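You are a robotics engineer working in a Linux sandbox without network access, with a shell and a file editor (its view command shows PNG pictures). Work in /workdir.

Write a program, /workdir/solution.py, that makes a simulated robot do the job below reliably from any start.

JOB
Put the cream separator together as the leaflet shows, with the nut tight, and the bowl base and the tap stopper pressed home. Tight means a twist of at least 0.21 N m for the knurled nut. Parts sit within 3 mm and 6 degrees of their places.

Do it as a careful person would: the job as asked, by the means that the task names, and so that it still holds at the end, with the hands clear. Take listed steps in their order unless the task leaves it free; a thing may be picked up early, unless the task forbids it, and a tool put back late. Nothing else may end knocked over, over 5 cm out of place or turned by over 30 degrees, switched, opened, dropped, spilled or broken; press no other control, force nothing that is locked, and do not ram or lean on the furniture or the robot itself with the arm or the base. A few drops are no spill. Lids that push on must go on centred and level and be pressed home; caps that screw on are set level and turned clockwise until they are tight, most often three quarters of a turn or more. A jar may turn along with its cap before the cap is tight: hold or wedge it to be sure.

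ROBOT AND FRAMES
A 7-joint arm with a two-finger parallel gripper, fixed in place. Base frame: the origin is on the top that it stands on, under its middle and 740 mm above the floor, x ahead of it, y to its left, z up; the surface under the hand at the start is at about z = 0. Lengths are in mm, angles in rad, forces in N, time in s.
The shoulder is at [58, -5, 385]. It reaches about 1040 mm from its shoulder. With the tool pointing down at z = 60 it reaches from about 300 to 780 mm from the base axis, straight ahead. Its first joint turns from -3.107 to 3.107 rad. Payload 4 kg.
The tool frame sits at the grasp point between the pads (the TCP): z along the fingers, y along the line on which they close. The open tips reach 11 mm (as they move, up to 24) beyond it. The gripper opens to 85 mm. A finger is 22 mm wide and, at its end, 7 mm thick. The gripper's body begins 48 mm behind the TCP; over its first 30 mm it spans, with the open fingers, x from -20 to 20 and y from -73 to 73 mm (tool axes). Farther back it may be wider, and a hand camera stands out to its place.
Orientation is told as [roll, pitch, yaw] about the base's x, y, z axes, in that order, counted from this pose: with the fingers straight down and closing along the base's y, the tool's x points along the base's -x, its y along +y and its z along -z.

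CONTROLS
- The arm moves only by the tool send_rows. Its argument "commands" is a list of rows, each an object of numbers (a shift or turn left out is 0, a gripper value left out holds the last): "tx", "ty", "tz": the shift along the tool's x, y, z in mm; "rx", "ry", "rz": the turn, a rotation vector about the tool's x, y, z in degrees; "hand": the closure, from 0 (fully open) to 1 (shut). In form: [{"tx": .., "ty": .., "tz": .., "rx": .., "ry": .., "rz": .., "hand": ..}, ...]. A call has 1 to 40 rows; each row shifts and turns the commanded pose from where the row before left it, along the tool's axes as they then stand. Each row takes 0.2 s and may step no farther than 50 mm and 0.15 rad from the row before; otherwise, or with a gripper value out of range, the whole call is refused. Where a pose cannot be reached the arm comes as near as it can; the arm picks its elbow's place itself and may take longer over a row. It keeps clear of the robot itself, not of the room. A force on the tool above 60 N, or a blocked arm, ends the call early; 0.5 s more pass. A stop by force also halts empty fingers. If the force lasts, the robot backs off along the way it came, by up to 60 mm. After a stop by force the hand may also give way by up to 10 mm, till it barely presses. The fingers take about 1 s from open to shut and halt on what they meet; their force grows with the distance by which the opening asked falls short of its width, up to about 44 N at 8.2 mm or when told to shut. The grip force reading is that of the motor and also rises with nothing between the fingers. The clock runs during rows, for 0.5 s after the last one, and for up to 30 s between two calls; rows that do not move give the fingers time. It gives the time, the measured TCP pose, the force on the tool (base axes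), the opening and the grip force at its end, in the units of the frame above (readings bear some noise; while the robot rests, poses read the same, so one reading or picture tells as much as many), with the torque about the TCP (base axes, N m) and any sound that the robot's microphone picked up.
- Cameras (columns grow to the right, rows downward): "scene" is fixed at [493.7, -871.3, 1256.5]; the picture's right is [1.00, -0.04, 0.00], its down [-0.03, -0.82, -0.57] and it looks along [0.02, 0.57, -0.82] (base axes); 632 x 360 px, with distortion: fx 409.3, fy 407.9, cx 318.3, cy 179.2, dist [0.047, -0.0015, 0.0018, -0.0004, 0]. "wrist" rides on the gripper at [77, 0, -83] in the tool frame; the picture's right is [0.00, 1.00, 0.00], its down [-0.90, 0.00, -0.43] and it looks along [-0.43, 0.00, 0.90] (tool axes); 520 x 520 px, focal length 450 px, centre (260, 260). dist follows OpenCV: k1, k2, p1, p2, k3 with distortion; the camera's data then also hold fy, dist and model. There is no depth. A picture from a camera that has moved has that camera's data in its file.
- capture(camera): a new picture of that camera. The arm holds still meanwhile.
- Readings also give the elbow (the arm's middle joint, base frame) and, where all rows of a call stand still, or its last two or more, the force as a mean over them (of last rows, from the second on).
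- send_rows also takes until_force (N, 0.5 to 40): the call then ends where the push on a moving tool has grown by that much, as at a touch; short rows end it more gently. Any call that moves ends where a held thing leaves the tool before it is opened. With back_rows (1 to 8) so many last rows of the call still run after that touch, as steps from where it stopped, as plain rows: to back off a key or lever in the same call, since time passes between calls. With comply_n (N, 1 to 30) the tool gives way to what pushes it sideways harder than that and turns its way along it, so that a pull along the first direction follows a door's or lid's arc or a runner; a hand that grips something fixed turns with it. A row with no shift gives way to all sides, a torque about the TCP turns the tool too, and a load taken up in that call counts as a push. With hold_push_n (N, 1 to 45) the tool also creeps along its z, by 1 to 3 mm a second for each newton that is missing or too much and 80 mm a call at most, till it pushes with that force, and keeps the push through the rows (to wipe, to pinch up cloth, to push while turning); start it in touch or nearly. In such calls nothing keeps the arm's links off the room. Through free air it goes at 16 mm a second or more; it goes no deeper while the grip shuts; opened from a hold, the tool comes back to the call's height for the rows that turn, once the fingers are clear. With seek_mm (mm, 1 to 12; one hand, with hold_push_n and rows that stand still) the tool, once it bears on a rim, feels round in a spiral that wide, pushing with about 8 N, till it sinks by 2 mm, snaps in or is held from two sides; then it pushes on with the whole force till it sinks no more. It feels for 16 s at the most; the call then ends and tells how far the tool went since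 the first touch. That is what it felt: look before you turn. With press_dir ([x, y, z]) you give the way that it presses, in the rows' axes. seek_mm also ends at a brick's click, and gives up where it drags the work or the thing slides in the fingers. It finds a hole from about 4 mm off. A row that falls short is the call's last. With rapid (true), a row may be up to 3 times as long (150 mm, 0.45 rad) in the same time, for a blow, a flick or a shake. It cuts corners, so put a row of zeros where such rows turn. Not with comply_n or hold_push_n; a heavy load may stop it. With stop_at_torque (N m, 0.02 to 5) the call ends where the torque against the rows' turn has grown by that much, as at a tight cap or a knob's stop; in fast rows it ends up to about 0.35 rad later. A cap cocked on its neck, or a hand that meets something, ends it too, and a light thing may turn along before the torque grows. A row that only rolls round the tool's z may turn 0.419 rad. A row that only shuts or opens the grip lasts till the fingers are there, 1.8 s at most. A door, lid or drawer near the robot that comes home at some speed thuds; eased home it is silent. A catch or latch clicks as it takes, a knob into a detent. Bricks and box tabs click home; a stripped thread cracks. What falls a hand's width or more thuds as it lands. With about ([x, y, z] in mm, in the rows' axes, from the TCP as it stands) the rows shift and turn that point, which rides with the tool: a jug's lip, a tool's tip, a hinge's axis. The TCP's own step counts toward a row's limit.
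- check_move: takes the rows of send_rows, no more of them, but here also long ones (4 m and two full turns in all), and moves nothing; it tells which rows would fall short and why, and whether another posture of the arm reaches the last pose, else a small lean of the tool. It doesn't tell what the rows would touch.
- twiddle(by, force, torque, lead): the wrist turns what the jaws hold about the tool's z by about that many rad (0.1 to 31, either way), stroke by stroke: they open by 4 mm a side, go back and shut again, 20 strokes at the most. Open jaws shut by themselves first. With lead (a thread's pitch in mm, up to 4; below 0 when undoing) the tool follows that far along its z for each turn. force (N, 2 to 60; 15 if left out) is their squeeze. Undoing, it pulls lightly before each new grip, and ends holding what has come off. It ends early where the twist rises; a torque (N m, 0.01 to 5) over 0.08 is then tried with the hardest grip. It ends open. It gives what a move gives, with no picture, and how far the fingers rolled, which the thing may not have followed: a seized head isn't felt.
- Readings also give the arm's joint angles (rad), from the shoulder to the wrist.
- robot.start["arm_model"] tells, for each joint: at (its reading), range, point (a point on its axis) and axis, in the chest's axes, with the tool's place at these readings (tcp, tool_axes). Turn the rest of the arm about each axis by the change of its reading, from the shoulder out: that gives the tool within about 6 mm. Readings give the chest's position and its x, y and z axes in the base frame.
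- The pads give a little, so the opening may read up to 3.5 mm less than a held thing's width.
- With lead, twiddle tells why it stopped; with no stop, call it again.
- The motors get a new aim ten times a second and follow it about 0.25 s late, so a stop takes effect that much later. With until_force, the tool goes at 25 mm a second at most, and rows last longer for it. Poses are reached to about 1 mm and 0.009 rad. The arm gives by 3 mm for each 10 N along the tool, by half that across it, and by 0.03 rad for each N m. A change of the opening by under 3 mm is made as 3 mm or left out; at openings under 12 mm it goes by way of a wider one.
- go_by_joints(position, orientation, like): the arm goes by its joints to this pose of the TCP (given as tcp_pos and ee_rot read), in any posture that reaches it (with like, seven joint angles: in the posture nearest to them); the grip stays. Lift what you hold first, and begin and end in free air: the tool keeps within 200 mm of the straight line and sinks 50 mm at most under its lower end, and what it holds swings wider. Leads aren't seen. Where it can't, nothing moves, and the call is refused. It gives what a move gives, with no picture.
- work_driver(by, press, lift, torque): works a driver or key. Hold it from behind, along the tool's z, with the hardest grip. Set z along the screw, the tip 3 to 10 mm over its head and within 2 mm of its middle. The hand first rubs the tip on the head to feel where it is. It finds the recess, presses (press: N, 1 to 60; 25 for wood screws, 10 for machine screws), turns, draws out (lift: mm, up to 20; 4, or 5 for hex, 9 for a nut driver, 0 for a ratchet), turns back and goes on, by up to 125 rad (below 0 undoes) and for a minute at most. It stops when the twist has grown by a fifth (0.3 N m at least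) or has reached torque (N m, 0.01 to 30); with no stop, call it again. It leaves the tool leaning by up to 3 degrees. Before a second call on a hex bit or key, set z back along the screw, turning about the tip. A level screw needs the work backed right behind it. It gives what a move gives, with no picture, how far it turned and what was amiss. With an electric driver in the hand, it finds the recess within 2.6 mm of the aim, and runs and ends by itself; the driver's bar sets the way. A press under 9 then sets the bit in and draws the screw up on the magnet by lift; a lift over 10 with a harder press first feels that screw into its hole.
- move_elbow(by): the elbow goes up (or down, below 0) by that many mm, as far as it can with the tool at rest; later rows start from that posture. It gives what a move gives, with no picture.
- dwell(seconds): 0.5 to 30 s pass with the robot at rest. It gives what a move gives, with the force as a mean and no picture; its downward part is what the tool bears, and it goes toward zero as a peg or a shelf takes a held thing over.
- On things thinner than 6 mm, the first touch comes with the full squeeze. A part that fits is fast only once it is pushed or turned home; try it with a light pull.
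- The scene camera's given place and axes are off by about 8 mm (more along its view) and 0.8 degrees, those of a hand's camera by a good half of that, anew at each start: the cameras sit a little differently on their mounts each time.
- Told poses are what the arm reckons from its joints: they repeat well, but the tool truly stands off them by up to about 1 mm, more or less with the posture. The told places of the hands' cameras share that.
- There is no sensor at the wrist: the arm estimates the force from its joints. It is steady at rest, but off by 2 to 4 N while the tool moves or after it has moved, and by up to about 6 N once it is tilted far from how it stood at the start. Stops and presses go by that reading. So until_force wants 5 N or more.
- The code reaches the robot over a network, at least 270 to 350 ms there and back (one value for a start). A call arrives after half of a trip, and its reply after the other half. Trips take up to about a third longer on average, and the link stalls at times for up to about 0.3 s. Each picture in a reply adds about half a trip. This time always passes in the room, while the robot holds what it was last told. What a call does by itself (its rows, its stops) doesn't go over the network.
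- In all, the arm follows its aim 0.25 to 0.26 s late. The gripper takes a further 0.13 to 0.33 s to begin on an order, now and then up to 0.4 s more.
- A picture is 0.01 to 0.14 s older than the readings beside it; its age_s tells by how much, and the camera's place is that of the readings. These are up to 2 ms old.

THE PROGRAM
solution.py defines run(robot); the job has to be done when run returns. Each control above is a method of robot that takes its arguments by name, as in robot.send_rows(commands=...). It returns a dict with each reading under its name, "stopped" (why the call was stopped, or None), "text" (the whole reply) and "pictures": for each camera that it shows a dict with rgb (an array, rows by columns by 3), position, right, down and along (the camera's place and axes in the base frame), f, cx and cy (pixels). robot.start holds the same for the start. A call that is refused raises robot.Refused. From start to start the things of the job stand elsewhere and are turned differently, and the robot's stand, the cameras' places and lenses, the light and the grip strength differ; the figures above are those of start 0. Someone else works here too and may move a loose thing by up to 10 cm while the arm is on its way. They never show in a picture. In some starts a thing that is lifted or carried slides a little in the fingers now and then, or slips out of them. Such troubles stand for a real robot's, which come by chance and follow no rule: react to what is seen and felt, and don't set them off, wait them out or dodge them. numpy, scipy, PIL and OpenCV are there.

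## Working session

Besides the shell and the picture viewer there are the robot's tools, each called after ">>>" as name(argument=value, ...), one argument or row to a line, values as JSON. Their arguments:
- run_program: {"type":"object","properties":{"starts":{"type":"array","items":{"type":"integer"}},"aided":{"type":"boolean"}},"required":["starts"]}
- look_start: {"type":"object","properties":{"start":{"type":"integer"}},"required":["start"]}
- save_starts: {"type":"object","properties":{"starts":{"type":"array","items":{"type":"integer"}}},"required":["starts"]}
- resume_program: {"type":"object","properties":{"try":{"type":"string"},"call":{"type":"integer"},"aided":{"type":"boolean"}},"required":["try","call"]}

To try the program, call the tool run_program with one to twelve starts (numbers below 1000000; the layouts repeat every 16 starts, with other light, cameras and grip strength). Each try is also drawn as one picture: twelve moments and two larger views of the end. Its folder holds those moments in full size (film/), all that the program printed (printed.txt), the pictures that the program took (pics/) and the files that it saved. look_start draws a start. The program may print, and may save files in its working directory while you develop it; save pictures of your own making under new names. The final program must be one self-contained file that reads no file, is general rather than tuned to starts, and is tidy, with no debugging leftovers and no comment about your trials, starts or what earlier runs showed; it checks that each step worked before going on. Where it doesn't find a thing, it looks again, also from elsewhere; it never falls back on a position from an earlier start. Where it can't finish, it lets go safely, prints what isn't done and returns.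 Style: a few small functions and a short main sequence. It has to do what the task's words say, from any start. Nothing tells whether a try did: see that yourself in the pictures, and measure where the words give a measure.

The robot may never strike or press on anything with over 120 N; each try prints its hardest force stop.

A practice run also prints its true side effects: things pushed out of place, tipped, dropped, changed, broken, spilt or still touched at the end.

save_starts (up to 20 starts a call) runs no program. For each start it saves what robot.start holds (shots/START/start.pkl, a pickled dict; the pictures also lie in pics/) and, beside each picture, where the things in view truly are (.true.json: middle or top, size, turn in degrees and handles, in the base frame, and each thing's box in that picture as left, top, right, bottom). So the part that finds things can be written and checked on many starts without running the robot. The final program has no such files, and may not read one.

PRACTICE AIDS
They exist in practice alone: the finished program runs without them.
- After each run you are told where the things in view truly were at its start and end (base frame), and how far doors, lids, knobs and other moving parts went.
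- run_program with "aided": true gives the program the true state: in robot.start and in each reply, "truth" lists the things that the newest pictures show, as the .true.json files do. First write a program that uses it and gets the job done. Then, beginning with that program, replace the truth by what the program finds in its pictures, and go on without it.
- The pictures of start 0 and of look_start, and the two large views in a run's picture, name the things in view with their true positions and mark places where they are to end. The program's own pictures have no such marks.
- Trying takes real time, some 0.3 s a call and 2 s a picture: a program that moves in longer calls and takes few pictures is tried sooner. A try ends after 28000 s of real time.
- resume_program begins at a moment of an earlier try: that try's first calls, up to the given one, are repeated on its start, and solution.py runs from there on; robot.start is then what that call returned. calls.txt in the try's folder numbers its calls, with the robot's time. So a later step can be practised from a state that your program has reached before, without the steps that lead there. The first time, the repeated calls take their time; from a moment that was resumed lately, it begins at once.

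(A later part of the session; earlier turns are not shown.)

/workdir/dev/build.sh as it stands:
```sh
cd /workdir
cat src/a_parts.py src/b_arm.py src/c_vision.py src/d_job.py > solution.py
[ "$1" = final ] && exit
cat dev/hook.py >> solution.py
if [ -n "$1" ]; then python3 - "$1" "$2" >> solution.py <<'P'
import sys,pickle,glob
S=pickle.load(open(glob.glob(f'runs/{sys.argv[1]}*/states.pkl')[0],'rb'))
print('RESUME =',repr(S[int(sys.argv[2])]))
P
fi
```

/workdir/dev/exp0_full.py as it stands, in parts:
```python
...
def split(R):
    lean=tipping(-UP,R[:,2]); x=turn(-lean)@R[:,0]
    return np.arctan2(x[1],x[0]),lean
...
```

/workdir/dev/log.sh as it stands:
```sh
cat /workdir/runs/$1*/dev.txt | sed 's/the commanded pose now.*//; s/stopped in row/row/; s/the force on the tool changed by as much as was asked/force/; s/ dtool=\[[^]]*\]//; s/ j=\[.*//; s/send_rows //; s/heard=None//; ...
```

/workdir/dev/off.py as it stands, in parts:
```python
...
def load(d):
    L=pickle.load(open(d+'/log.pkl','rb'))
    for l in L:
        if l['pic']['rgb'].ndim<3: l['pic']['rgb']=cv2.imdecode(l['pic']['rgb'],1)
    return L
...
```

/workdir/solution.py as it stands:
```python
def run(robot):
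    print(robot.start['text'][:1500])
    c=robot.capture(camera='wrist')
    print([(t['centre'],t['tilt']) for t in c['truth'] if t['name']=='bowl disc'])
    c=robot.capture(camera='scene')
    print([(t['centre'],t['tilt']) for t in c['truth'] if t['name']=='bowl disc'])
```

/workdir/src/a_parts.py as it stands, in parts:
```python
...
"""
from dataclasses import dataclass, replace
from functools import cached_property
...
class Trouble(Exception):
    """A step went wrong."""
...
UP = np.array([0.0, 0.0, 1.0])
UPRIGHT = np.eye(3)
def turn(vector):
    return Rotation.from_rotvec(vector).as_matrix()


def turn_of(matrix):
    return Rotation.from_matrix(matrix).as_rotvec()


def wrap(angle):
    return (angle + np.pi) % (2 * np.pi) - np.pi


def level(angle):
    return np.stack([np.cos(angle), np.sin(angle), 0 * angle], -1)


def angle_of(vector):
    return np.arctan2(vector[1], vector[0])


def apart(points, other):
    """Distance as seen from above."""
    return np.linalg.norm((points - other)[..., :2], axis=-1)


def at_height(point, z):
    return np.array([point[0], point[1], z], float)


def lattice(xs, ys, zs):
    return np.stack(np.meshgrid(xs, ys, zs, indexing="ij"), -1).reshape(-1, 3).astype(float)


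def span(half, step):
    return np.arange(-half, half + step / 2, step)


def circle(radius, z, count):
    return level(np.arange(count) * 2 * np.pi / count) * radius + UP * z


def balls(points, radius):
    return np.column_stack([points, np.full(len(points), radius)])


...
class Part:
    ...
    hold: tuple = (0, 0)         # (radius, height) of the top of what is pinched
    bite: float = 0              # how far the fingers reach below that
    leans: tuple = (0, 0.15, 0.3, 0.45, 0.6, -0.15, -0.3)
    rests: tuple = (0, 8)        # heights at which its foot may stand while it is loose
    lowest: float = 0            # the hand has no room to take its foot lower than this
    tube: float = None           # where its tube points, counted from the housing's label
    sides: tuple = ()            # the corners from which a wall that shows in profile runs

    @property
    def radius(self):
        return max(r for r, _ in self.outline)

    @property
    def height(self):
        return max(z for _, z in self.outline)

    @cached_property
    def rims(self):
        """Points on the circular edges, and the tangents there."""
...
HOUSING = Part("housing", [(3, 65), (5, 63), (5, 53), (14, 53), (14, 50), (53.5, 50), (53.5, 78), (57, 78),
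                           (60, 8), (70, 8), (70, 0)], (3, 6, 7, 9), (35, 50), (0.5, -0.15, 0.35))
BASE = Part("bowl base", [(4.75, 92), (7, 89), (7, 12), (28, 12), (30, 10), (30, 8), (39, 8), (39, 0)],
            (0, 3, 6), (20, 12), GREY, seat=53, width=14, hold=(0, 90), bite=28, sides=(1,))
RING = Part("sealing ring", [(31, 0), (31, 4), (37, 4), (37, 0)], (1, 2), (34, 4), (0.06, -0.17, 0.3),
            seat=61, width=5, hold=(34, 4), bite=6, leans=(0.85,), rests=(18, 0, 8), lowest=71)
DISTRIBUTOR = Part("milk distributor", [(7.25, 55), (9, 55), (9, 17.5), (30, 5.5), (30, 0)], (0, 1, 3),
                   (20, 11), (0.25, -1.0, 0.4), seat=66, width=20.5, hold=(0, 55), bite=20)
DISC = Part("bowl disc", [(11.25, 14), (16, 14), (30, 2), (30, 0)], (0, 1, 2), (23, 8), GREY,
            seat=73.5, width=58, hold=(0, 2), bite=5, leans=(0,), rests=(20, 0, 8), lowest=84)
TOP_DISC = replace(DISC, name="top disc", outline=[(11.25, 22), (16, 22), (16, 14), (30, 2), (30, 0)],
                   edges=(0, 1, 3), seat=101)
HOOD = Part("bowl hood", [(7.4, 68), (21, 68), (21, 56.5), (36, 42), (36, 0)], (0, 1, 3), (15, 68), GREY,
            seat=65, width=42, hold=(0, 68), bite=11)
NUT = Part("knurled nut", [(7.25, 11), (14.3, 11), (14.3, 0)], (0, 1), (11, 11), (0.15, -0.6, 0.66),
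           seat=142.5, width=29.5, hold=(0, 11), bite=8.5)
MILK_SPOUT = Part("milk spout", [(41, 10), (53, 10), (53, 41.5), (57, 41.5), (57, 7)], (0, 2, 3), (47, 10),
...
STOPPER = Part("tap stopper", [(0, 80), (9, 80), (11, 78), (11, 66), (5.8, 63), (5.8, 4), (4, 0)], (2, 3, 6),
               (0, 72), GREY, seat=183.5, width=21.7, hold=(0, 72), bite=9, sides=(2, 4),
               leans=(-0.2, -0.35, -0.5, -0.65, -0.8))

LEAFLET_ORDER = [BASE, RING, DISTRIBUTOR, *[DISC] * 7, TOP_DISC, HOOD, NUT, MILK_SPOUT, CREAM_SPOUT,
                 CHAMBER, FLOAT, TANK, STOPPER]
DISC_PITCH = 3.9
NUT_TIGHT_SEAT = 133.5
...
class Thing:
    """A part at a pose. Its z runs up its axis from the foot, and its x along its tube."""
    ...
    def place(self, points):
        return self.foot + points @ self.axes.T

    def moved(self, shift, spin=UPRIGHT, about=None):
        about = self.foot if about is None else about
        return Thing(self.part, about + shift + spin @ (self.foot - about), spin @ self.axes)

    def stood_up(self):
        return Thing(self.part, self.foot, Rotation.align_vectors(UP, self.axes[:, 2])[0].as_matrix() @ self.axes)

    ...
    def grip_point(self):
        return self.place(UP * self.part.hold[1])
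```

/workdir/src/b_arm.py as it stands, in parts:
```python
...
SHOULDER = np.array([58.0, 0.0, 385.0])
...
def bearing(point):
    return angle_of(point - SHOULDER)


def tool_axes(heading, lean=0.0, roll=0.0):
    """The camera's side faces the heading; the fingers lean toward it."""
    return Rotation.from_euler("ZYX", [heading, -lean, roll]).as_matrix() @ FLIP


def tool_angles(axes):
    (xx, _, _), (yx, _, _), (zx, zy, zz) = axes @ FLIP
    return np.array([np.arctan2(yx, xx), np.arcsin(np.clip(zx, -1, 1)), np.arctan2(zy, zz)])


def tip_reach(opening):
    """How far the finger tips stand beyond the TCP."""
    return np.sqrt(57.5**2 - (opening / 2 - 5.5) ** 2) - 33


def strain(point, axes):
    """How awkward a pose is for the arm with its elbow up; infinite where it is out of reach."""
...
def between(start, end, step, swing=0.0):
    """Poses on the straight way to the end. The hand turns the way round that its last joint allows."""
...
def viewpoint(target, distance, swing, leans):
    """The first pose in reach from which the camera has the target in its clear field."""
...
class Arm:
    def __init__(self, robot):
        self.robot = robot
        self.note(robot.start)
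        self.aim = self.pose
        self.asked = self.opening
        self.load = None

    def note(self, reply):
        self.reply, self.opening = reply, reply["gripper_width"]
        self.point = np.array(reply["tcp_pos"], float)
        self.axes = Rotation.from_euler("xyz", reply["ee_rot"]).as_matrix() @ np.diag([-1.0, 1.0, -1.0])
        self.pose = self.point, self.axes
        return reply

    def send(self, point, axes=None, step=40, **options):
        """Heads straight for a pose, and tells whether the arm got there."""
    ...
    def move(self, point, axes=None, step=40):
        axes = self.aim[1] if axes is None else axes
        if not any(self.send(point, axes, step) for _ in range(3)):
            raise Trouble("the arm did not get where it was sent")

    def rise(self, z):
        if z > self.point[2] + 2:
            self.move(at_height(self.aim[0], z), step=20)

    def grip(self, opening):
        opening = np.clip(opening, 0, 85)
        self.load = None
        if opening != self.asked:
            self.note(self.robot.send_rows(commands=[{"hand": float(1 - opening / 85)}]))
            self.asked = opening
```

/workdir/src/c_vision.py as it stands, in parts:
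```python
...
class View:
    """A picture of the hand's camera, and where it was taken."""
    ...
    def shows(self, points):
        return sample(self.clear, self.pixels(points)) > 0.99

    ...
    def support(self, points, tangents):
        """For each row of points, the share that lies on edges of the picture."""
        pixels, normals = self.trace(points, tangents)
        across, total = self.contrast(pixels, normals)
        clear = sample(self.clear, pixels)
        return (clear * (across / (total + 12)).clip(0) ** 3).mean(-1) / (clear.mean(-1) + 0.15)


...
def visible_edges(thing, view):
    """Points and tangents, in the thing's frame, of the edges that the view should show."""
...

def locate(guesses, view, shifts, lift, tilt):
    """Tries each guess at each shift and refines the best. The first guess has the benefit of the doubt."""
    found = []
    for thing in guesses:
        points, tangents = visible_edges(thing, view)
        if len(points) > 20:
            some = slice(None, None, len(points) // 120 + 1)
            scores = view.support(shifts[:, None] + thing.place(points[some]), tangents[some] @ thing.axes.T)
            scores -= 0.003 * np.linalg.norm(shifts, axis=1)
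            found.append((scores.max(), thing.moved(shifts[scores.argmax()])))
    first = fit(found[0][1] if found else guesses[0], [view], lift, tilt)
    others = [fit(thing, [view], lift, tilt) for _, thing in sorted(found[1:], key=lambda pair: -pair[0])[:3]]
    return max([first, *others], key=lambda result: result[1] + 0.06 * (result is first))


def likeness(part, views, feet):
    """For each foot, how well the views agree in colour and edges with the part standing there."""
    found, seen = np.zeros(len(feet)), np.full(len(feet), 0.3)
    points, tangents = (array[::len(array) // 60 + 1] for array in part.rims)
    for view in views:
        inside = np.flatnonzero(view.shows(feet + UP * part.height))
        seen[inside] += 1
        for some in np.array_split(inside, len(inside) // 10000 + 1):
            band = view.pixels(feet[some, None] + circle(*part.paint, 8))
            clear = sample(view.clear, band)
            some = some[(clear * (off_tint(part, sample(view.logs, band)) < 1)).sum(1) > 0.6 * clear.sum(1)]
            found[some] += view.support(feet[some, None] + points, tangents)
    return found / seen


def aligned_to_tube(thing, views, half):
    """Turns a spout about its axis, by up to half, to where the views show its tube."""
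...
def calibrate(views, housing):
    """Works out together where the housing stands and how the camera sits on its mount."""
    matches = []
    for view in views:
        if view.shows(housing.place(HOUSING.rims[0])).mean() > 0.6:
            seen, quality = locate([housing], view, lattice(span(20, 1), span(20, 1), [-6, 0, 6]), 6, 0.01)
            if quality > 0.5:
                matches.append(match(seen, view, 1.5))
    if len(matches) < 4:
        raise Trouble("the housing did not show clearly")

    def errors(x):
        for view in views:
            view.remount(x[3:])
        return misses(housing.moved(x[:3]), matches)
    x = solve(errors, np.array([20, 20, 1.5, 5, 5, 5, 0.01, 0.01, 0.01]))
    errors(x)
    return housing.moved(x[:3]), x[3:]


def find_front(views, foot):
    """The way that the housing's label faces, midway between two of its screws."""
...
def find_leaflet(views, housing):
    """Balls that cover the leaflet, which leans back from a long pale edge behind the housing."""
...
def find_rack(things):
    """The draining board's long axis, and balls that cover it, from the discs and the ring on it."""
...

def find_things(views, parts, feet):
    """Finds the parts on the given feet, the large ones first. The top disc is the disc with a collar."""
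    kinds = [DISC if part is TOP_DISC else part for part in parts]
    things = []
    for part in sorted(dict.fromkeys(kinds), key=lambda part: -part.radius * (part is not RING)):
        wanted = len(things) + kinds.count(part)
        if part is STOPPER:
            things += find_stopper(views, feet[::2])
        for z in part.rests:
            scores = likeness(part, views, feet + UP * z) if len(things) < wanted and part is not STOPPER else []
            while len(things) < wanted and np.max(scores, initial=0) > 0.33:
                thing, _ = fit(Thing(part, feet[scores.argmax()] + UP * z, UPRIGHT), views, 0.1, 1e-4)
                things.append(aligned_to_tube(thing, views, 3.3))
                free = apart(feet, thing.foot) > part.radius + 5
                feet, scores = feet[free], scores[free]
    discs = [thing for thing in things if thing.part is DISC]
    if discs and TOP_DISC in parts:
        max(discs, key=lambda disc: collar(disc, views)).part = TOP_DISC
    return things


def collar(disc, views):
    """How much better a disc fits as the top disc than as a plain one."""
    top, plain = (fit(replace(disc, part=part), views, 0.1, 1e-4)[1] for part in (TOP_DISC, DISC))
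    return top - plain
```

View /workdir/tmp/s.png

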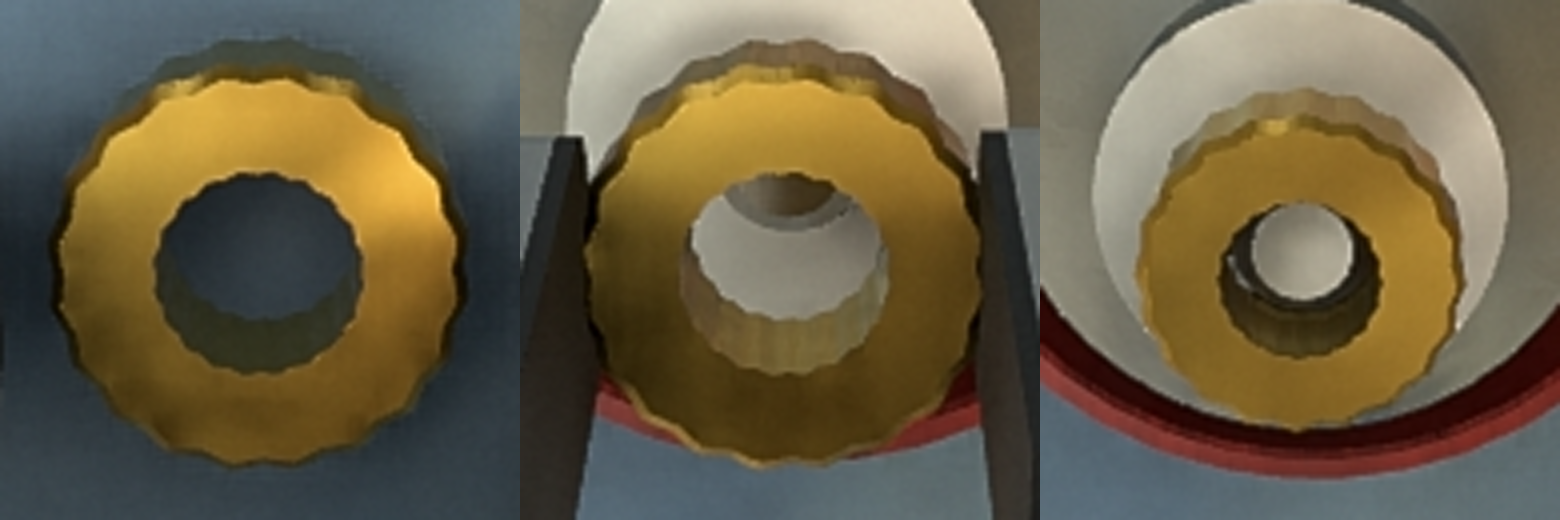

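```bash
cd /workdir && cp -r src src_v1 && python3 - <<'P'
s=open('src/a_parts.py').read()
s=s.replace('[(7.25, 11), (14.3, 11), (14.3, 0)], (0, 1), (11, 11), (0.15, -0.6, 0.66),\n           seat=142.5','[(7.5, 11), (14.2, 11), (14.2, 0)], (0, 1), (11, 11), (0.15, -0.6, 0.66),\n           seat=143.3')
s=s.replace("GREY, seat=53, width=14","GREY, seat=54, width=14").replace("seat=73.5, width=58","seat=74.4, width=58.5").replace("edges=(0, 1, 3), seat=101)","edges=(0, 1, 3), seat=102.3)").replace("DISC_PITCH = 3.9","DISC_PITCH = 3.95")
s=s.replace("seat=66, width=20.5","seat=66.4, width=20.5").replace("seat=65, width=42","seat=65.4, width=42")
s=s.replace('''    @property
    def body(self):
        return balls(self.place''','''    def relative_to(self, pose):
        return Thing(self.part, (self.foot - pose[0]) @ pose[1], pose[1].T @ self.axes)

    def carried_to(self, pose):
        return Thing(self.part, pose[0] + pose[1] @ self.foot, pose[1] @ self.axes)

    @property
    def lies(self):
        return self.axes[2, 2] < 0.5

    @property
    def body(self):
        return balls(self.place''')
open('src/a_parts.py','w').write(s)

s=open('src/b_arm.py').read()
s=s.replace('''        self.robot = robot
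        self.note(robot.start)
        self.aim = self.pose
        self.asked = self.opening
        self.load = None
''','''        self.robot, self.sounds = robot, ""
        self.note(robot.start)
        self.aim, self.asked, self.load = self.pose, self.opening, None
''').replace('''        self.pose = self.point, self.axes
''','''        self.pose = self.point, self.axes
        self.sounds += str(reply.get("heard") or "")
''')
open('src/b_arm.py','w').write(s)

s=open('src/c_vision.py').read()
a=s.index("def locate("); b=s.index("def likeness(")
s=s[:a]+'''def slide(thing, views, shifts):
    """Moves the thing by the shift that suits the views best, and tells how well it does."""
    scores = -0.003 * np.linalg.norm(shifts, axis=1)
    for view in views:
        points, tangents = (array[::len(array) // 120 + 1] for array in visible_edges(thing, view))
        if len(points) > 20:
            scores += view.support(shifts[:, None] + thing.place(points), tangents @ thing.axes.T) / len(views)
    return thing.moved(shifts[scores.argmax()]), scores.max()


def locate(guesses, views, shifts, lift, tilt):
    """Tries each guess at each shift and refines the best. The first guess has the benefit of the doubt."""
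    first, *others = (slide(thing, views, shifts) for thing in guesses)
    others = sorted(others, key=lambda result: -result[1])[:3]
    results = [fit(thing, views, lift, tilt) for thing, _ in (first, *others)]
    return max(results, key=lambda result: result[1] + 0.06 * (result is results[0]))


'''+s[b:]
s=s.replace("locate([housing], view, lattice","locate([housing], [view], lattice")
open('src/c_vision.py','w').write(s)
P
cat > src/d_job.py <<'P'
class Eye:
    """Takes the hand's camera to where it can see, and measures what it shows."""

    HOUSING_VIEWS = [(0, 0, 170), (-1.1, 0.4, 230), (-2.2, 0, 150), (0, -0.3, 250), (1.1, 0.4, 170), (2.2, 0, 230)]
    TABLE_SPOTS = lattice([-90, 170], [-410, -140, 140, 410], [0])[[0, 4, 5, 1, 2, 6, 7, 3]]

    def __init__(self, robot, arm):
        self.robot, self.arm, self.mount = robot, arm, np.zeros(6)

    def look(self):
        picture = self.robot.capture(camera="wrist")["pictures"]["wrist"]
        return View(picture, self.arm.pose, self.arm.opening, self.mount)

    def look_down_on(self, target):
        self.arm.send(*viewpoint(target, 450, 0, (0.3, 0.15, 0.45, 0, 0.6, -0.2, 0.75, -0.4)) or self.arm.aim)
        return self.look()

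    def look_twice(self):
        """Two views side by side, which tell depth."""
        point, axes = self.arm.aim
        views = []
        for side in (-45, 45):
            self.arm.send(point + side * axes[:, 1], axes)
            views.append(self.look())
        return views

    def find_housing(self):
        """Sweeps the table for the housing, and looks at it from all sides."""
        for angle in (0, 0.7, -0.7, 1.4, -1.4, 2.1, -2.1, 0.35, -0.35, 1.05, -1.05):
            target = at_height(SHOULDER + 480 * level(angle), 0)
            feet = target + lattice(span(280, 2), span(280, 2), [0])
            scores = likeness(HOUSING, [self.look_down_on(target)], feet)
            if scores.max() > 0.22:
                foot = feet[scores.argmax()]
                return self.look_at_housing(foot), foot
        raise Trouble("the housing was not found")

    def look_at_housing(self, foot):
        views = []
        for swing, lean, z in self.HOUSING_VIEWS:
            self.arm.send(at_height(foot, z), tool_axes(bearing(foot) + swing, lean))
            views.append(self.look())
        self.arm.rise(330)
        return views + [self.look_down_on(foot + aside) for aside in circle(160, 0, 5)]

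    def measure_housing(self, views, foot):
        housing, self.mount = calibrate(views, Thing(HOUSING, foot, UPRIGHT))
        return housing.moved(0, turn(UP * find_front(views, housing.foot)))

    def look_around(self, housing, attempt):
        """Views of the whole table, from other places at each attempt."""
        return [self.look_down_on(spot + 60 * min(attempt, 1) * level(2.4 * attempt))
                for spot in housing.place(self.TABLE_SPOTS)]

    def sight(self, thing, half):
        """Looks at a loose thing, which should be within half of where it was."""
        views = [self.look()]
        shifts = lattice(span(half, 1), span(half, 1), [0])
        seen, quality = locate([thing], views, shifts, 0.1, 0.02 if thing.lies else 1e-4)
        if quality < 0.45:
            raise Trouble("it is not where it was")
        return aligned_to_tube(seen, views, 0.4)

    def sight_lying(self, thing):
        guesses = [thing.moved(0, turn(UP * a), thing.grip_point) for a in sorted(span(0.15, 0.05), key=abs)]
        seen, quality = locate(guesses, self.look_twice(), lattice(span(15, 1), span(15, 1), span(8, 2)), 3, 0.05)
        if quality < 0.4:
            raise Trouble("it is not where it was")
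        return seen

    def sight_held(self, thing):
        """Looks how a thing sits between the fingers, where it may have slid or tipped."""
        views, (point, axes) = [self.look()], self.arm.pose
        kept, quality = fit(thing, views, 0.1, 1e-3)
        tips = sorted(span(0.3, 0.05), key=abs)
        guesses = [thing.moved(0, turn(axes[:, 1] * a), point + axes[:, 2] * 15) for a in tips]
        shifts = lattice(span(8, 1), [-1, 0, 1], np.arange(-6, 13, 1.5)) @ axes.T
        slid, better = locate(guesses, views, shifts, 2, 0.01)
        seen = slid if better > max(quality + 0.15, 0.45) else kept if quality > 0.4 else thing
        return aligned_to_tube(seen, views, 0.4)

    def sight_seated(self, seat):
        """Looks how a part sits in the machine. Gives None where it is not there."""
        views = self.look_twice()
        guesses = [seat.moved(0, turn(tilt)) for tilt in (0 * UP, *circle(0.08, 0, 6))]
        shifts = lattice(span(10, 1), span(10, 1), np.arange(-4, 13, 2))
        seen, quality = locate(guesses, views, shifts, 2, 0.02)
        return aligned_to_tube(seen, views, 1.5) if quality > 0.45 and seen.foot[2] > seat.foot[2] - 2.5 else None


# Planning

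SPARE_OPENING = 11
PARTS_TOP = 95


def hand_boxes(opening):
    """Lower and upper corners of boxes that cover one half of the hand, in the tool frame."""
    inner, tip = opening / 2, tip_reach(opening)
    return np.array([[(-11, inner, tip - 14), (11, inner + 9, tip)],
                     [(-11, inner, tip - 38), (11, inner + 14, tip - 14)],
                     [(-18, inner, tip - 52), (18, inner + 26, tip - 38)],
                     [(-20, -73, -78), (20, 73, -48)],
                     [(-45, -50, -320), (45, 50, -78)],
                     [(58, -20, -105), (97, 20, -66)],
                     [(-68, -48, -170), (84, 48, -112)]])


def crowding(pose, part, obstacles):
    """Grows as the hand, opened round the part, comes close to the obstacles, which are balls."""
    local = (obstacles[:, :3] - pose[0]) @ pose[1]
    near = (abs(local[:, :2]) < 125).all(1) & (local[:, 2] < 55)
    local, radii = local[near], obstacles[near, 3]
    local[:, 1] = abs(local[:, 1])
    low, high = hand_boxes(part.width + SPARE_OPENING).transpose(1, 0, 2)[:, :, None]
    outside = np.maximum(low - local, local - high)
    gaps = (np.linalg.norm(outside.clip(0), axis=-1) + outside.max(-1).clip(None, 0)).min(0) - radii
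    return np.exp(-gaps.clip(-3) / 2.5).sum() * 0.5


def pinch(thing, heading, lean, side):
    """The hand's pose that has the pinched surface in the middle of what the pads cover."""
    part, axes, top = thing.part, tool_axes(heading, lean), thing.grip_point
    bite = min(part.bite, top[2] - 1)
    cos, tan = np.cos(lean), max(abs(np.tan(lean)), 1e-6)
    middle = (min(22 * cos, bite / tan) - bite * tan) / 2 - 11 * cos
    tips = top + side * part.hold[0] * axes[:, 1] - np.sign(lean) * middle * level(heading)
    return tips + UP * (11 * cos * tan - bite) - axes[:, 2] * tip_reach(part.width), axes


def carrying(held, goal):
    """The hand's pose that brings a thing, given in the tool frame, to the goal."""
    axes = goal.axes @ held.axes.T
    return goal.foot - axes @ held.foot, axes


def hang(held, *poses):
    """How high the TCP has to pass over things, with this thing in the fingers."""
    return max(25, *(-(axes @ held.foot)[2] for _, axes in poses)) + 20


@dataclass
class Plan:
    cost: float
    thing: Thing = None
    grasp: tuple = None    # heading, lean and side
    goal: Thing = None


class Bench:
    """What stands on the table, and the ways for the hand among it."""

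    def __init__(self, housing, loose, views):
        self.housing, self.loose, self.stack = housing, loose, [housing]
        self.rack_heading, rack = find_rack(loose)
        self.fixtures = np.r_[rack, find_leaflet(views, housing)]
        self.wide_spots = [thing.foot for thing in loose if thing.part.radius > 38]
        self.random = np.random.default_rng(0)

    def nearest(self, part):
        things = [thing for thing in self.loose if thing.part is part]
        return min(things, key=lambda thing: apart(thing.foot, self.housing.foot), default=None)

    def seat(self, part):
        z = part.seat + DISC_PITCH * (part is DISC) * sum(thing.part is DISC for thing in self.stack)
        return Thing(part, self.housing.foot + UP * z, turn(UP * (part.tube or 0)) @ self.housing.axes)

    def seats(self, thing):
        """The poses in the machine that will do for the thing."""
        seat = self.seat(thing.part)
        if thing.part.tube is not None:
            return [seat]
        return [replace(seat, axes=turn(UP * a) @ thing.stood_up().axes) for a in np.radians(range(0, 360, 15))]

    def is_seated(self, thing):
        seat = self.seat(thing.part)
        askew = turn_of(thing.axes @ seat.axes.T)
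        return apart(thing.foot, seat.foot) < 2.7 and thing.foot[2] < seat.foot[2] + 2.8 and abs(askew).max() < 0.07

    def ceiling(self, point):
        """The height of what may stand under the hand at this point."""
        top = max(PARTS_TOP, *(thing.foot[2] + thing.part.height for thing in self.stack))
        return top if apart(point, self.housing.foot) < 260 else PARTS_TOP

    def route(self, start, end, clearance):
        """Poses from above the start to above the end that keep the TCP that far over everything."""
        poses = [(at_height(p, max(p[2], self.ceiling(p) + clearance)), axes) for p, axes in (start, end)]
        for point, axes in between(*sorted(poses, key=lambda pose: pose[0][2]), 20):
            if self.ceiling(point) + clearance > point[2] + 1:
                return [poses[0], (at_height(point, self.ceiling(point) + clearance), axes), poses[1]]
        return poses

    def passable(self, start, end, clearance):
        route = self.route(start, end, clearance)
        return all(strain(*pose) < np.inf for a, b in zip(route, route[1:]) for pose in [a, *between(a, b, 150)])

    def obstacles(self, thing, near):
        """Balls round a point that cover all but the thing's own bowl."""
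        others = [other.body for other in self.loose if apart(other.foot, thing.foot) > 1]
        cover = np.vstack([self.fixtures, thing.body[thing.body[:, 3] > 0], *others, *(t.body for t in self.stack)])
        return cover[apart(cover[:, :3], near) < 330]

    def grasps(self, thing):
        headings = self.rack_heading + np.radians(range(0, 360, 180 if thing.part is RING else 15))
        if thing.lies:
            headings = angle_of(thing.axes[:, 2]) + np.array([0] if thing.part is STOPPER else [0, np.pi])
        sides = (1, -1) if thing.part.hold[0] else (1,)
        return [(heading, lean, side) for heading in headings for lean in thing.part.leans for side in sides]

    def picks(self, thing, variety):
        obstacles = self.obstacles(thing, thing.foot)
        for grasp in self.grasps(thing):
            pose = pinch(thing, *grasp)
            cost = strain(*pose) + 2 * abs(grasp[1]) + variety * self.random.random()
            if cost < np.inf:
                yield Plan(cost + crowding(pose, thing.part, obstacles), thing, grasp)

    def plan(self, thing, goals, variety=0):
        """The easiest way to pinch the thing and to bring it to one of the goals."""
        best, obstacles = Plan(np.inf), self.obstacles(thing, goals[0].foot)
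        for pick in sorted(self.picks(thing, variety), key=lambda pick: pick.cost)[:80]:
            start = pinch(thing, *pick.grasp)
            held = thing.relative_to(start)
            for goal in goals:
                end = carrying(held, goal)
                cost = pick.cost + strain(*end)
                if cost < best.cost:
                    cost += crowding(end, thing.part, obstacles)
                if cost < best.cost and self.passable(start, end, hang(held, start, end)):
                    best = replace(pick, cost=cost, goal=goal)
        return best

    def plan_laying_out(self, stopper):
        """A way to lay the stopper where the hand can easily take it by its head and stand it up."""
        head, heading = stopper.grip_point, angle_of(stopper.axes[:, 2])
        places = [stopper.moved(at_height(spot + 30 * level(a), 11) - head, turn(UP * (a - heading)), head)
                  for spot in self.wide_spots for a in bearing(spot) + span(0.8, 0.8)]
        goal = min(places, key=lambda place: self.plan(place, self.seats(place)).cost
                   + strain(*pinch(place, angle_of(place.axes[:, 2]), 0, 1)))
        return min((self.plan(replace(stopper, part=hold), [goal]) for hold in STOPPER_HOLDS),
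                   key=lambda plan: plan.cost)


# The job

class Job:
    def __init__(self, robot):
        self.robot, self.arm = robot, Arm(robot)
        self.eye = Eye(robot, self.arm)
        self.todo = list(LEAFLET_ORDER)
        self.bench = self.held = self.origin = None

    def take_stock(self):
        """Finds the housing, and around it the parts and what else stands in the way."""
        self.let_go()
        close, foot = self.eye.find_housing()
        housing, around = self.eye.measure_housing(close, foot), []
        for attempt in range(3):
            around += self.eye.look_around(housing, attempt)
            housing = self.eye.measure_housing(close + around, housing.foot)
            loose = find_things(around, self.todo, housing)
            if len(loose) == len(self.todo):
                break
        self.bench = Bench(housing, loose, around)

    def search(self, part, attempt):
        """Looks over the whole table anew."""
        self.let_go()
        self.bench.loose = find_things(self.eye.look_around(self.bench.housing, attempt), self.todo, self.bench.housing)
        thing = self.bench.nearest(part)
        if thing is None:
            raise Trouble("it was not found")
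        return thing

    def travel(self, point, axes, clearance=45, step=40):
        above, *onward = self.bench.route(self.arm.aim, (point, axes), clearance)
        self.arm.rise(above[0][2])
        for pose in onward:
            self.arm.move(*pose, step)

    def reach_for(self, plan):
        """Brings the open fingers round the thing, and tells where it is."""
        arm, (heading, lean, side) = self.arm, plan.grasp
        point, axes = pinch(plan.thing, *plan.grasp)
        self.travel(point + UP * 60, axes)
        arm.grip(plan.thing.part.width + SPARE_OPENING)
        thing = self.eye.sight(plan.thing, 14)
        point, axes = pinch(thing, heading + turn_of(thing.axes @ plan.thing.axes.T)[2], lean, side)
        arm.move(at_height(point, arm.aim[0][2]), axes)
        if not arm.send(point, step=10, until_force=8):
            if arm.point[2] > point[2] + 4:
                raise Trouble("the fingers met something on their way down")
            arm.move(arm.aim[0] + UP * 1.5)
        if apart(self.eye.sight(thing, 6).grip_point, thing.grip_point) > 4:
            raise Trouble("it has moved")
        return thing

    def pick(self, plan):
        if plan.thing is None:
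            raise Trouble("it is out of reach")
        arm, part = self.arm, plan.thing.part
        self.origin = self.reach_for(plan)
        arm.grip(part.width - 9)
        if abs(arm.opening - part.width) > 3:
            raise Trouble("the fingers missed it")
        held = self.origin.relative_to(arm.pose)
        held = held.moved(0, turn([np.arcsin(held.axes[1, 2]) * np.sign(held.axes[2, 2]), 0, 0]) if not self.origin.lies else UPRIGHT, held.grip_point)
        self.held = held.moved(np.array([0, -plan.grasp[2] * part.hold[0] - held.grip_point[1], 0]))
        arm.load = arm.opening
        self.bench.loose = [thing for thing in self.bench.loose if apart(thing.foot, plan.thing.foot) > 1]
        arm.move(arm.aim[0] + UP * 25, step=8)

    def put(self, goal):
        """Carries the held thing to the goal, lowers it till it bears there, and lets go."""
        arm, end = self.arm, carrying(self.held, goal)
        self.travel(*end, hang(self.held, arm.pose, end), step=30)
        above = arm.point[2]
        for nudge in (0 * UP, 0 * UP, *circle(2, 0, 5)):
            self.held = self.eye.sight_held(self.held.carried_to(arm.pose)).relative_to(arm.pose)
            if self.lower(goal.moved(nudge)):
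                arm.grip(self.held.part.width + SPARE_OPENING - 1)
                return
            arm.rise(above)
        raise Trouble("it would not go down in its place")

    def lower(self, goal):
        arm, (point, axes) = self.arm, carrying(self.held, goal)
        arm.move(point + UP * (self.held.carried_to(arm.aim).foot[2] - goal.foot[2]), axes)
        arm.send(point - UP * 5, step=10, until_force=7)
        drop = max(goal.part.lowest - goal.foot[2], 0) if goal.foot[2] > 40 else 0
        return arm.point[2] < point[2] + drop + 4

    def let_go(self):
        """Puts back what the hand still holds, and takes the open hand well up."""
        try:
            if self.arm.load is not None:
                self.put(self.origin)
        except Trouble as trouble:
            print(f"{self.origin.part.name}: {trouble}")
        self.arm.grip(self.arm.opening + SPARE_OPENING)
        self.arm.rise(370)
        if self.bench:
            self.arm.send(at_height(self.bench.housing.foot, 370), tool_axes(bearing(self.bench.housing.foot)))
        self.arm.grip(85)

    def study(self, thing):
        """Takes a close look at a thing that lies on its side."""
        self.travel(*viewpoint(thing.place(UP * 45), 230, 0, (0.3, 0, 0.6, -0.3)) or self.arm.aim)
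        return self.eye.sight_lying(thing)

    def fit_in(self, thing, variety):
        bench = self.bench
        if thing.lies:
            bench.loose = [other for other in bench.loose if other is not thing]
            thing = self.study(thing)
        plan = bench.plan(thing, bench.seats(thing), variety)
        if thing.lies and plan.cost > 6:
            plan = bench.plan_laying_out(thing)
            self.pick(plan)
            self.put(plan.goal)
            thing = self.study(plan.goal)
            plan = bench.plan(thing, bench.seats(thing), variety)
        self.pick(plan)
        self.put(plan.goal)

    def inspect(self, seat):
        """Looks for a part on its seat, if need be from a second side."""
        part = seat.part
        target, distance, swing = seat.foot + UP * part.height, 150 + 1.4 * part.radius, 0
        if part.tube is not None:
            target, distance = target + 30 * seat.axes[:, 0], 270
            swing = np.clip(wrap(angle_of(seat.axes[:, 0]) - bearing(target)), -2.2, 2.2)
        for aside in (0, 1 if swing < 0 else -1):
            self.travel(*viewpoint(target, distance, swing + aside, (0, 0.2, 0.4)) or self.arm.aim)
            seen = self.eye.sight_seated(seat)
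            if seen:
                return seen
        return None

    def seat(self, part):
        """Brings a part onto its seat. Till it is seen there, it is sought and taken anew."""
        self.arm.sounds = ""
        thing = self.bench.nearest(part)
        for attempt in range(7):
            try:
                self.fit_in(thing or self.search(part, attempt), attempt)
            except Trouble as trouble:
                print(f"{part.name}: {trouble}")
                self.let_go()
            thing = self.inspect(self.bench.seat(part))
            if thing and self.bench.is_seated(thing):
                self.bench.stack.append(thing)
                return thing
        raise Trouble(f"the {part.name} could not be put in")

    def press_home(self, thing):
        """Pushes on the top of a part with shut fingers till it snaps in."""
        arm, top = self.arm, thing.place(UP * thing.part.height) + UP * tip_reach(0)
        self.travel(top + UP * 20, tool_axes(bearing(top)))
        arm.grip(0)
        for _ in range(3):
            arm.move(top + UP * 8)
            arm.send(top - UP * 25, step=5, until_force=40)
            if "snap" in arm.sounds:
                return
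        raise Trouble(f"the {thing.part.name} did not snap in")

    def tighten(self, nut):
        """Screws the nut down till the twist rises, and sees that it has come down to the hood."""
        arm, tight = self.arm, self.bench.housing.foot[2] + NUT_TIGHT_SEAT
        for _ in range(8):
            point, axes = pinch(nut, bearing(nut.foot), 0, 1)
            self.travel(point + UP * 20, axes)
            arm.grip(NUT.width + SPARE_OPENING)
            arm.send(point, step=10, until_force=8)
            reply = arm.twiddle(by=21, force=20, torque=0.3, lead=1.5)
            nut = self.inspect(replace(nut, foot=at_height(nut.foot, tight))) or nut
            if "torque asked for" in reply["text"] and nut.foot[2] < tight + 2:
                return
        raise Trouble("the nut did not screw down tight")


def run(robot):
    job = Job(robot)
    try:
        job.take_stock()
        for part in LEAFLET_ORDER:
            thing = job.seat(part)
            if part in (BASE, STOPPER):
                job.press_home(thing)
            if part is NUT:
                job.tighten(thing)
            job.todo.remove(part)
    except (Trouble, robot.Refused) as trouble:
        print(f"Stopped: {trouble}. Not done: {', '.join(part.name for part in job.todo)}.")
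    with suppress(Trouble, robot.Refused):
        job.let_go()
P
python3 - <<'P'
s=open('src/a_parts.py').read()
s=s.replace("from dataclasses import","from contextlib import suppress\nfrom dataclasses import")
s=s.replace('''
LEAFLET_ORDER =''','''STOPPER_HOLDS = [replace(STOPPER, leans=(0, 0.2, -0.2), width=width, hold=(0, z), bite=bite)
                 for width, z, bite in ((21.7, 72, 9), (11.6, 50, 5), (11.6, 38, 5), (11.6, 26, 5))]

LEAFLET_ORDER =''')
open('src/a_parts.py','w').write(s)
s=open('src/b_arm.py').read()
s=s.replace('''            self.asked = opening
''','''            self.asked = opening

    def twiddle(self, **options):
        self.note(self.robot.twiddle(**options))
        self.aim, self.asked = self.pose, None
        return self.reply
''')
open('src/b_arm.py','w').write(s)
s=open('src/c_vision.py').read()
s=s.replace('''def find_things(views, parts, feet):
    """Finds the parts on the given feet, the large ones first. The top disc is the disc with a collar."""
''','''def find_things(views, parts, housing):
    """Finds the parts round the housing, the large ones first. The top disc is the disc with a collar."""
    feet = housing.place(lattice(np.arange(-270, 320, 2.5), span(620, 2.5), [0])) * [1, 1, 0]
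    feet = feet[(apart(feet, SHOULDER) > 160) & (apart(feet, housing.foot) > 75)]
''')
open('src/c_vision.py','w').write(s)
s=open('src/d_job.py').read()
s=s.replace('''        held = self.origin.relative_to(arm.pose)
        held = held.moved(0, turn([np.arcsin(held.axes[1, 2]) * np.sign(held.axes[2, 2]), 0, 0]) if not self.origin.lies else UPRIGHT, held.grip_point)
        self.held = held.moved(np.array([0, -plan.grasp[2] * part.hold[0] - held.grip_point[1], 0]))
        arm.load = arm.opening
''','''        self.held, arm.load = squared(self.origin.relative_to(arm.pose), plan.grasp[2]), arm.opening
''')
s=s.replace('''def carrying(held, goal):''','''def squared(held, side):
    """A thing, given in the tool frame, as the closing pads centre and align it."""
    axis, top = held.axes[:, 2], held.grip_point
    shift = np.array([0, -side * held.part.hold[0] - top[1], 0])
    return held.moved(shift, turn(np.cross(axis, axis * [1, 0, 1])), top)


def carrying(held, goal):''')
open('src/d_job.py','w').write(s)
P
cat > dev/hook.py <<'P'


# ---------------- development hook
import pickle, time, sys, traceback
np.set_printoptions(precision=1, suppress=True, linewidth=200)
LOG = []; OUT = open('dev.txt', 'w'); T0 = time.time()
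def dbg(*a):
    print(*a, file=OUT, flush=True)
class Spy:
    def __init__(s, r): s.r = r; s.start = r.start; s.Refused = r.Refused; s.n = 0; s.truth = None; s.clock = 0
    def __getattr__(s, k):
        def f(**kw):
            r = getattr(s.r, k)(**kw); s.n += 1; s.clock = r.get('clock', s.clock)
            if k == 'capture':
                s.truth = r.get('truth'); s.pic = r['pictures']['wrist']
            if k != 'capture' and (r.get('stopped') or k != 'send_rows') or r.get('heard'):
                why = str(r.get('stopped')).replace('the force on the tool changed by as much as was asked', 'force').split('; the commanded')[0]
                dbg(f"    #{s.n} {k[:4]} {[b for a,b in kw.items() if a!='commands']} p={r.get('tcp_pos')} F={r.get('ft_force')} w={r.get('gripper_width')} {r.get('heard') or ''} {r.get('fingers rolled','')} {why[:150]}")
            return r
        return f
_look = Eye.look
def look(s):
    v = _look(s); who = sys._getframe(1).f_code.co_name
    LOG.append(dict(name=who + ' ' + (JOB.todo[0].name if JOB.todo else ''), pic=dict(SPY.pic), r={k: v for k, v in s.arm.reply.items() if k not in ('pictures', 'text')}, truth=SPY.truth, mount=s.mount, call=SPY.n))
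    LOG[-1]['pic']['rgb'] = cv2.imencode('.png', SPY.pic['rgb'])[1]
    return v
Eye.look = look
QS = []
_fit = fit
def fit(*a):
    r = _fit(*a); QS.append(r); return r
def _sight(name, n):
    f = getattr(Eye, name)
    def g(s, guess, *a):
        QS.clear(); t = None
        try:
            t = f(s, guess, *a); return t
        finally:
            best = max(QS, key=lambda r: r[1]); u = t or best[0]; tr = ''
            c = u.place(UP * u.part.height / 2) + (u.axes[:, 0] * 29 if u.part.tube else 0)
            T = [x for x in (SPY.truth or []) if x['name'] == u.part.name]
            if T:
                x = min(T, key=lambda x: np.linalg.norm(c - x['centre'])); tr = f"err {c - x['centre']} tilt {x['tilt']}"
                if u.part.tube: tr += f" yaw {np.degrees(wrap(angle_of(u.axes[:,0]) - np.radians(x['yaw'] + 90))):.1f}"
            dbg(f"  [{len(LOG)-1}] #{SPY.n} {name[6:] or 'loose'}{'' if t else ' NONE'} q={QS[0][1]:.2f}/{best[1]:.2f} d={u.grip_point - guess.grip_point} turn={np.degrees(turn_of(u.axes @ guess.axes.T))} at={u.foot} {tr}")
            for l in LOG[-n:]: l.update(part=u.part.name, guess=(guess.foot, guess.axes), seen=(u.foot, u.axes), q=best[1], kind=name)
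    setattr(Eye, name, g)
for _n, _k in (('sight', 1), ('sight_held', 1), ('sight_lying', 2), ('sight_seated', 2)): _sight(_n, _k)
def _wrap(name, show):
    f = getattr(Job, name)
    def g(s, *a, **k):
        r = f(s, *a, **k); m = show(s, r, *a)
        if m: dbg(m)
        return r
    setattr(Job, name, g)
_wrap('pick', lambda s, r, p: f"  picked cost={p.cost:.1f} swing={wrap(p.grasp[0]-bearing(p.thing.foot)):.2f} lean={p.grasp[1]} side={p.grasp[2]} hold={p.thing.part.hold[1]} w={s.arm.opening}")
_wrap('lower', lambda s, r, g: f"  lowered {'ok' if r else 'FAILED'} swing={wrap(tool_angles(s.arm.axes)[0]-bearing(s.arm.point)):.2f} lean={tool_angles(s.arm.axes)[1]:.2f} dz={s.arm.point[2]-carrying(s.held, g)[0][2]:.1f}")
_find_things = find_things
def find_things(views, parts, housing):
    r = _find_things(views, parts, housing)
    dbg(f"loose {len(r)}/{len(parts)} " + ' '.join(f"{t.part.name[-6:]}{t.foot.round().astype(int)}" for t in r)); return r
_wrap('take_stock', lambda s, r: f"housing {s.bench.housing.foot} front {np.degrees(angle_of(s.bench.housing.axes[:,0])):.0f} mount {s.eye.mount*[1,1,1,1e3,1e3,1e3]}")
_seat = Job.seat
def seat(s, part):
    dbg(f"== {part.name} #{SPY.n} t={SPY.clock} real={time.time()-T0:.0f} cpu={time.process_time():.0f}")
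    STATES[SPY.n] = pickle.dumps(({k: _pack(v) for k, v in s.bench.__dict__.items()}, s.eye.mount, _pack(s.todo)))
    return _seat(s, part)
Job.seat = seat
STATES = {}
def _pack(v):
    if isinstance(v, Thing): return ('T', v.part.name, v.foot, v.axes)
    if isinstance(v, Part): return ('P', v.name)
    if isinstance(v, list): return [_pack(x) for x in v]
    return v
def _unpack(v):
    P = {p.name: p for p in LEAFLET_ORDER + [HOUSING]}
    if isinstance(v, tuple) and v and isinstance(v[0], str): return Thing(P[v[1]], v[2], v[3]) if v[0] == 'T' else P[v[1]]
    if isinstance(v, list): return [_unpack(x) for x in v]
    return v
_init = Job.__init__
def init(s, r):
    global JOB; JOB = s; _init(s, r)
Job.__init__ = init
_print = print
def print(*a, **k):
    _print(*a, **k)
    if 'file' not in k: _print('!!', *a, file=OUT, flush=True)
_run = run
RESUME = None
def run(robot):
    global SPY, LEAFLET_ORDER
    SPY = Spy(robot)
    if RESUME:
        bench, mount, todo = pickle.loads(RESUME)
        bench = {k: _unpack(v) for k, v in bench.items()}; todo = _unpack(todo)
        def take_stock(s):
            s.bench = Bench.__new__(Bench); s.bench.__dict__.update(bench); s.eye.mount = mount; s.todo = list(todo)
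        Job.take_stock = take_stock
        LEAFLET_ORDER = list(todo)
    try:
        _run(SPY)
    finally:
        dbg(f"end #{SPY.n} t={SPY.clock} real={time.time()-T0:.0f} cpu={time.process_time():.0f}")
        pickle.dump(LOG, open('log.pkl', 'wb')); pickle.dump(STATES, open('states.pkl', 'wb'))
P
echo 'cat /workdir/runs/$1*/dev.txt | cut -c1-170' > dev/log.sh
# state for resuming the old run at the nut
python3 - <<'P'
import pickle
S=pickle.load(open('runs/031_start0/states.pkl','rb')); print(list(S))
o=pickle.loads(S[172]); print(o.keys())
bench=dict(housing=o['housing'],loose=o['loose'],stack=o['stack'],rack_heading=o['rack_heading'],fixtures=o['fixtures'],wide_spots=o['free_spots'],random=o['random'])
S[172]=pickle.dumps((bench,o['mount'],o['todo'])); pickle.dump(S,open('runs/031_start0/states.pkl','wb'))
P
grep -n -E '^(27[4-8]|17[0-4]) ' runs/031_start0/calls.txt; head -3 runs/031_start0/calls.txt; bash dev/build.sh 031 172 && python3 -c "import solution"; rm -f dev.txt
```

```text
[0, 18, 36, 56, 76, 96, 116, 136, 154, 172]
dict_keys(['mount', 'todo', 'loose', 'stack', 'random', 'housing', 'rack_heading', 'fixtures', 'free_spots'])
170:170 330.2 s send_rows
171:171 331.8 s send_rows
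172:172 335.1 s send_rows
173:173 335.5 s capture
174:174 336.8 s send_rows
274:274 519.3 s send_rows
275:275 520.9 s send_rows
276:276 521.2 s capture
277:277 524.0 s send_rows
278:278 525.4 s send_rows
1 1.1 s send_rows
2 6.9 s send_rows
3 7.2 s capture
```

>>> resume_program(
  try="031_start0",
  call=276,
  aided=true,
)

```text
start 0: the program ran to its end; ended at 1210 s after 280 calls; force stops 0; side effects: none; picture: runs/032_start0/film.png
truly, at the start (base frame, mm): sealing ring middle [333.0, -416.0, 20.0], turned 48.0 degrees; milk distributor middle [424.0, 105.0, 28.0], turned 39.0 degrees; bowl disc middle [389.0, -361.0, 27.0], turned 48.0 degrees; bowl disc middle [441.0, -303.0, 27.0], turned 48.0 degrees; bowl disc middle [493.0, -245.0, 27.0], turned 48.0 degrees; bowl disc middle [546.0, -187.0, 27.0], turned 48.0 degrees; bowl disc middle [333.0, -311.0, 27.0], turned 48.0 degrees; bowl disc middle [385.0, -253.0, 27.0], turned 48.0 degrees; bowl disc middle [437.0, -195.0, 27.0], turned 48.0 degrees; top disc middle [489.0, -137.0, 31.0], turned 48.0 degrees; bowl hood middle [584.0, -52.0, 34.0], turned 51.0 degrees; milk spout middle [567.0, 176.0, 21.0], turned -72.0 degrees; cream spout middle [765.0, 391.0, 23.0], turned 140.0 degrees; float chamber middle [381.0, -66.0, 19.0], turned 47.0 degrees; float middle [901.0, 200.0, 12.0], turned 141.0 degrees; milk tank middle [244.0, -152.0, 37.0], turned 47.0 degrees
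truly, at the end (base frame, mm): milk spout middle [506.0, 18.0, 92.0], turned 166.0 degrees; cream spout middle [538.0, 60.0, 128.0], turned -58.0 degrees; float chamber middle [513.0, 46.0, 162.0], turned 62.0 degrees; milk tank middle [512.0, 46.0, 210.0], turned 153.0 degrees; tap stopper middle [512.0, 46.0, 223.0], turned 92.0 degrees; cream separator leaflet middle [290.0, 208.0, 133.0], turned 45.0 degrees
milk spout: it is not where it was
tap stopper: it has moved
```

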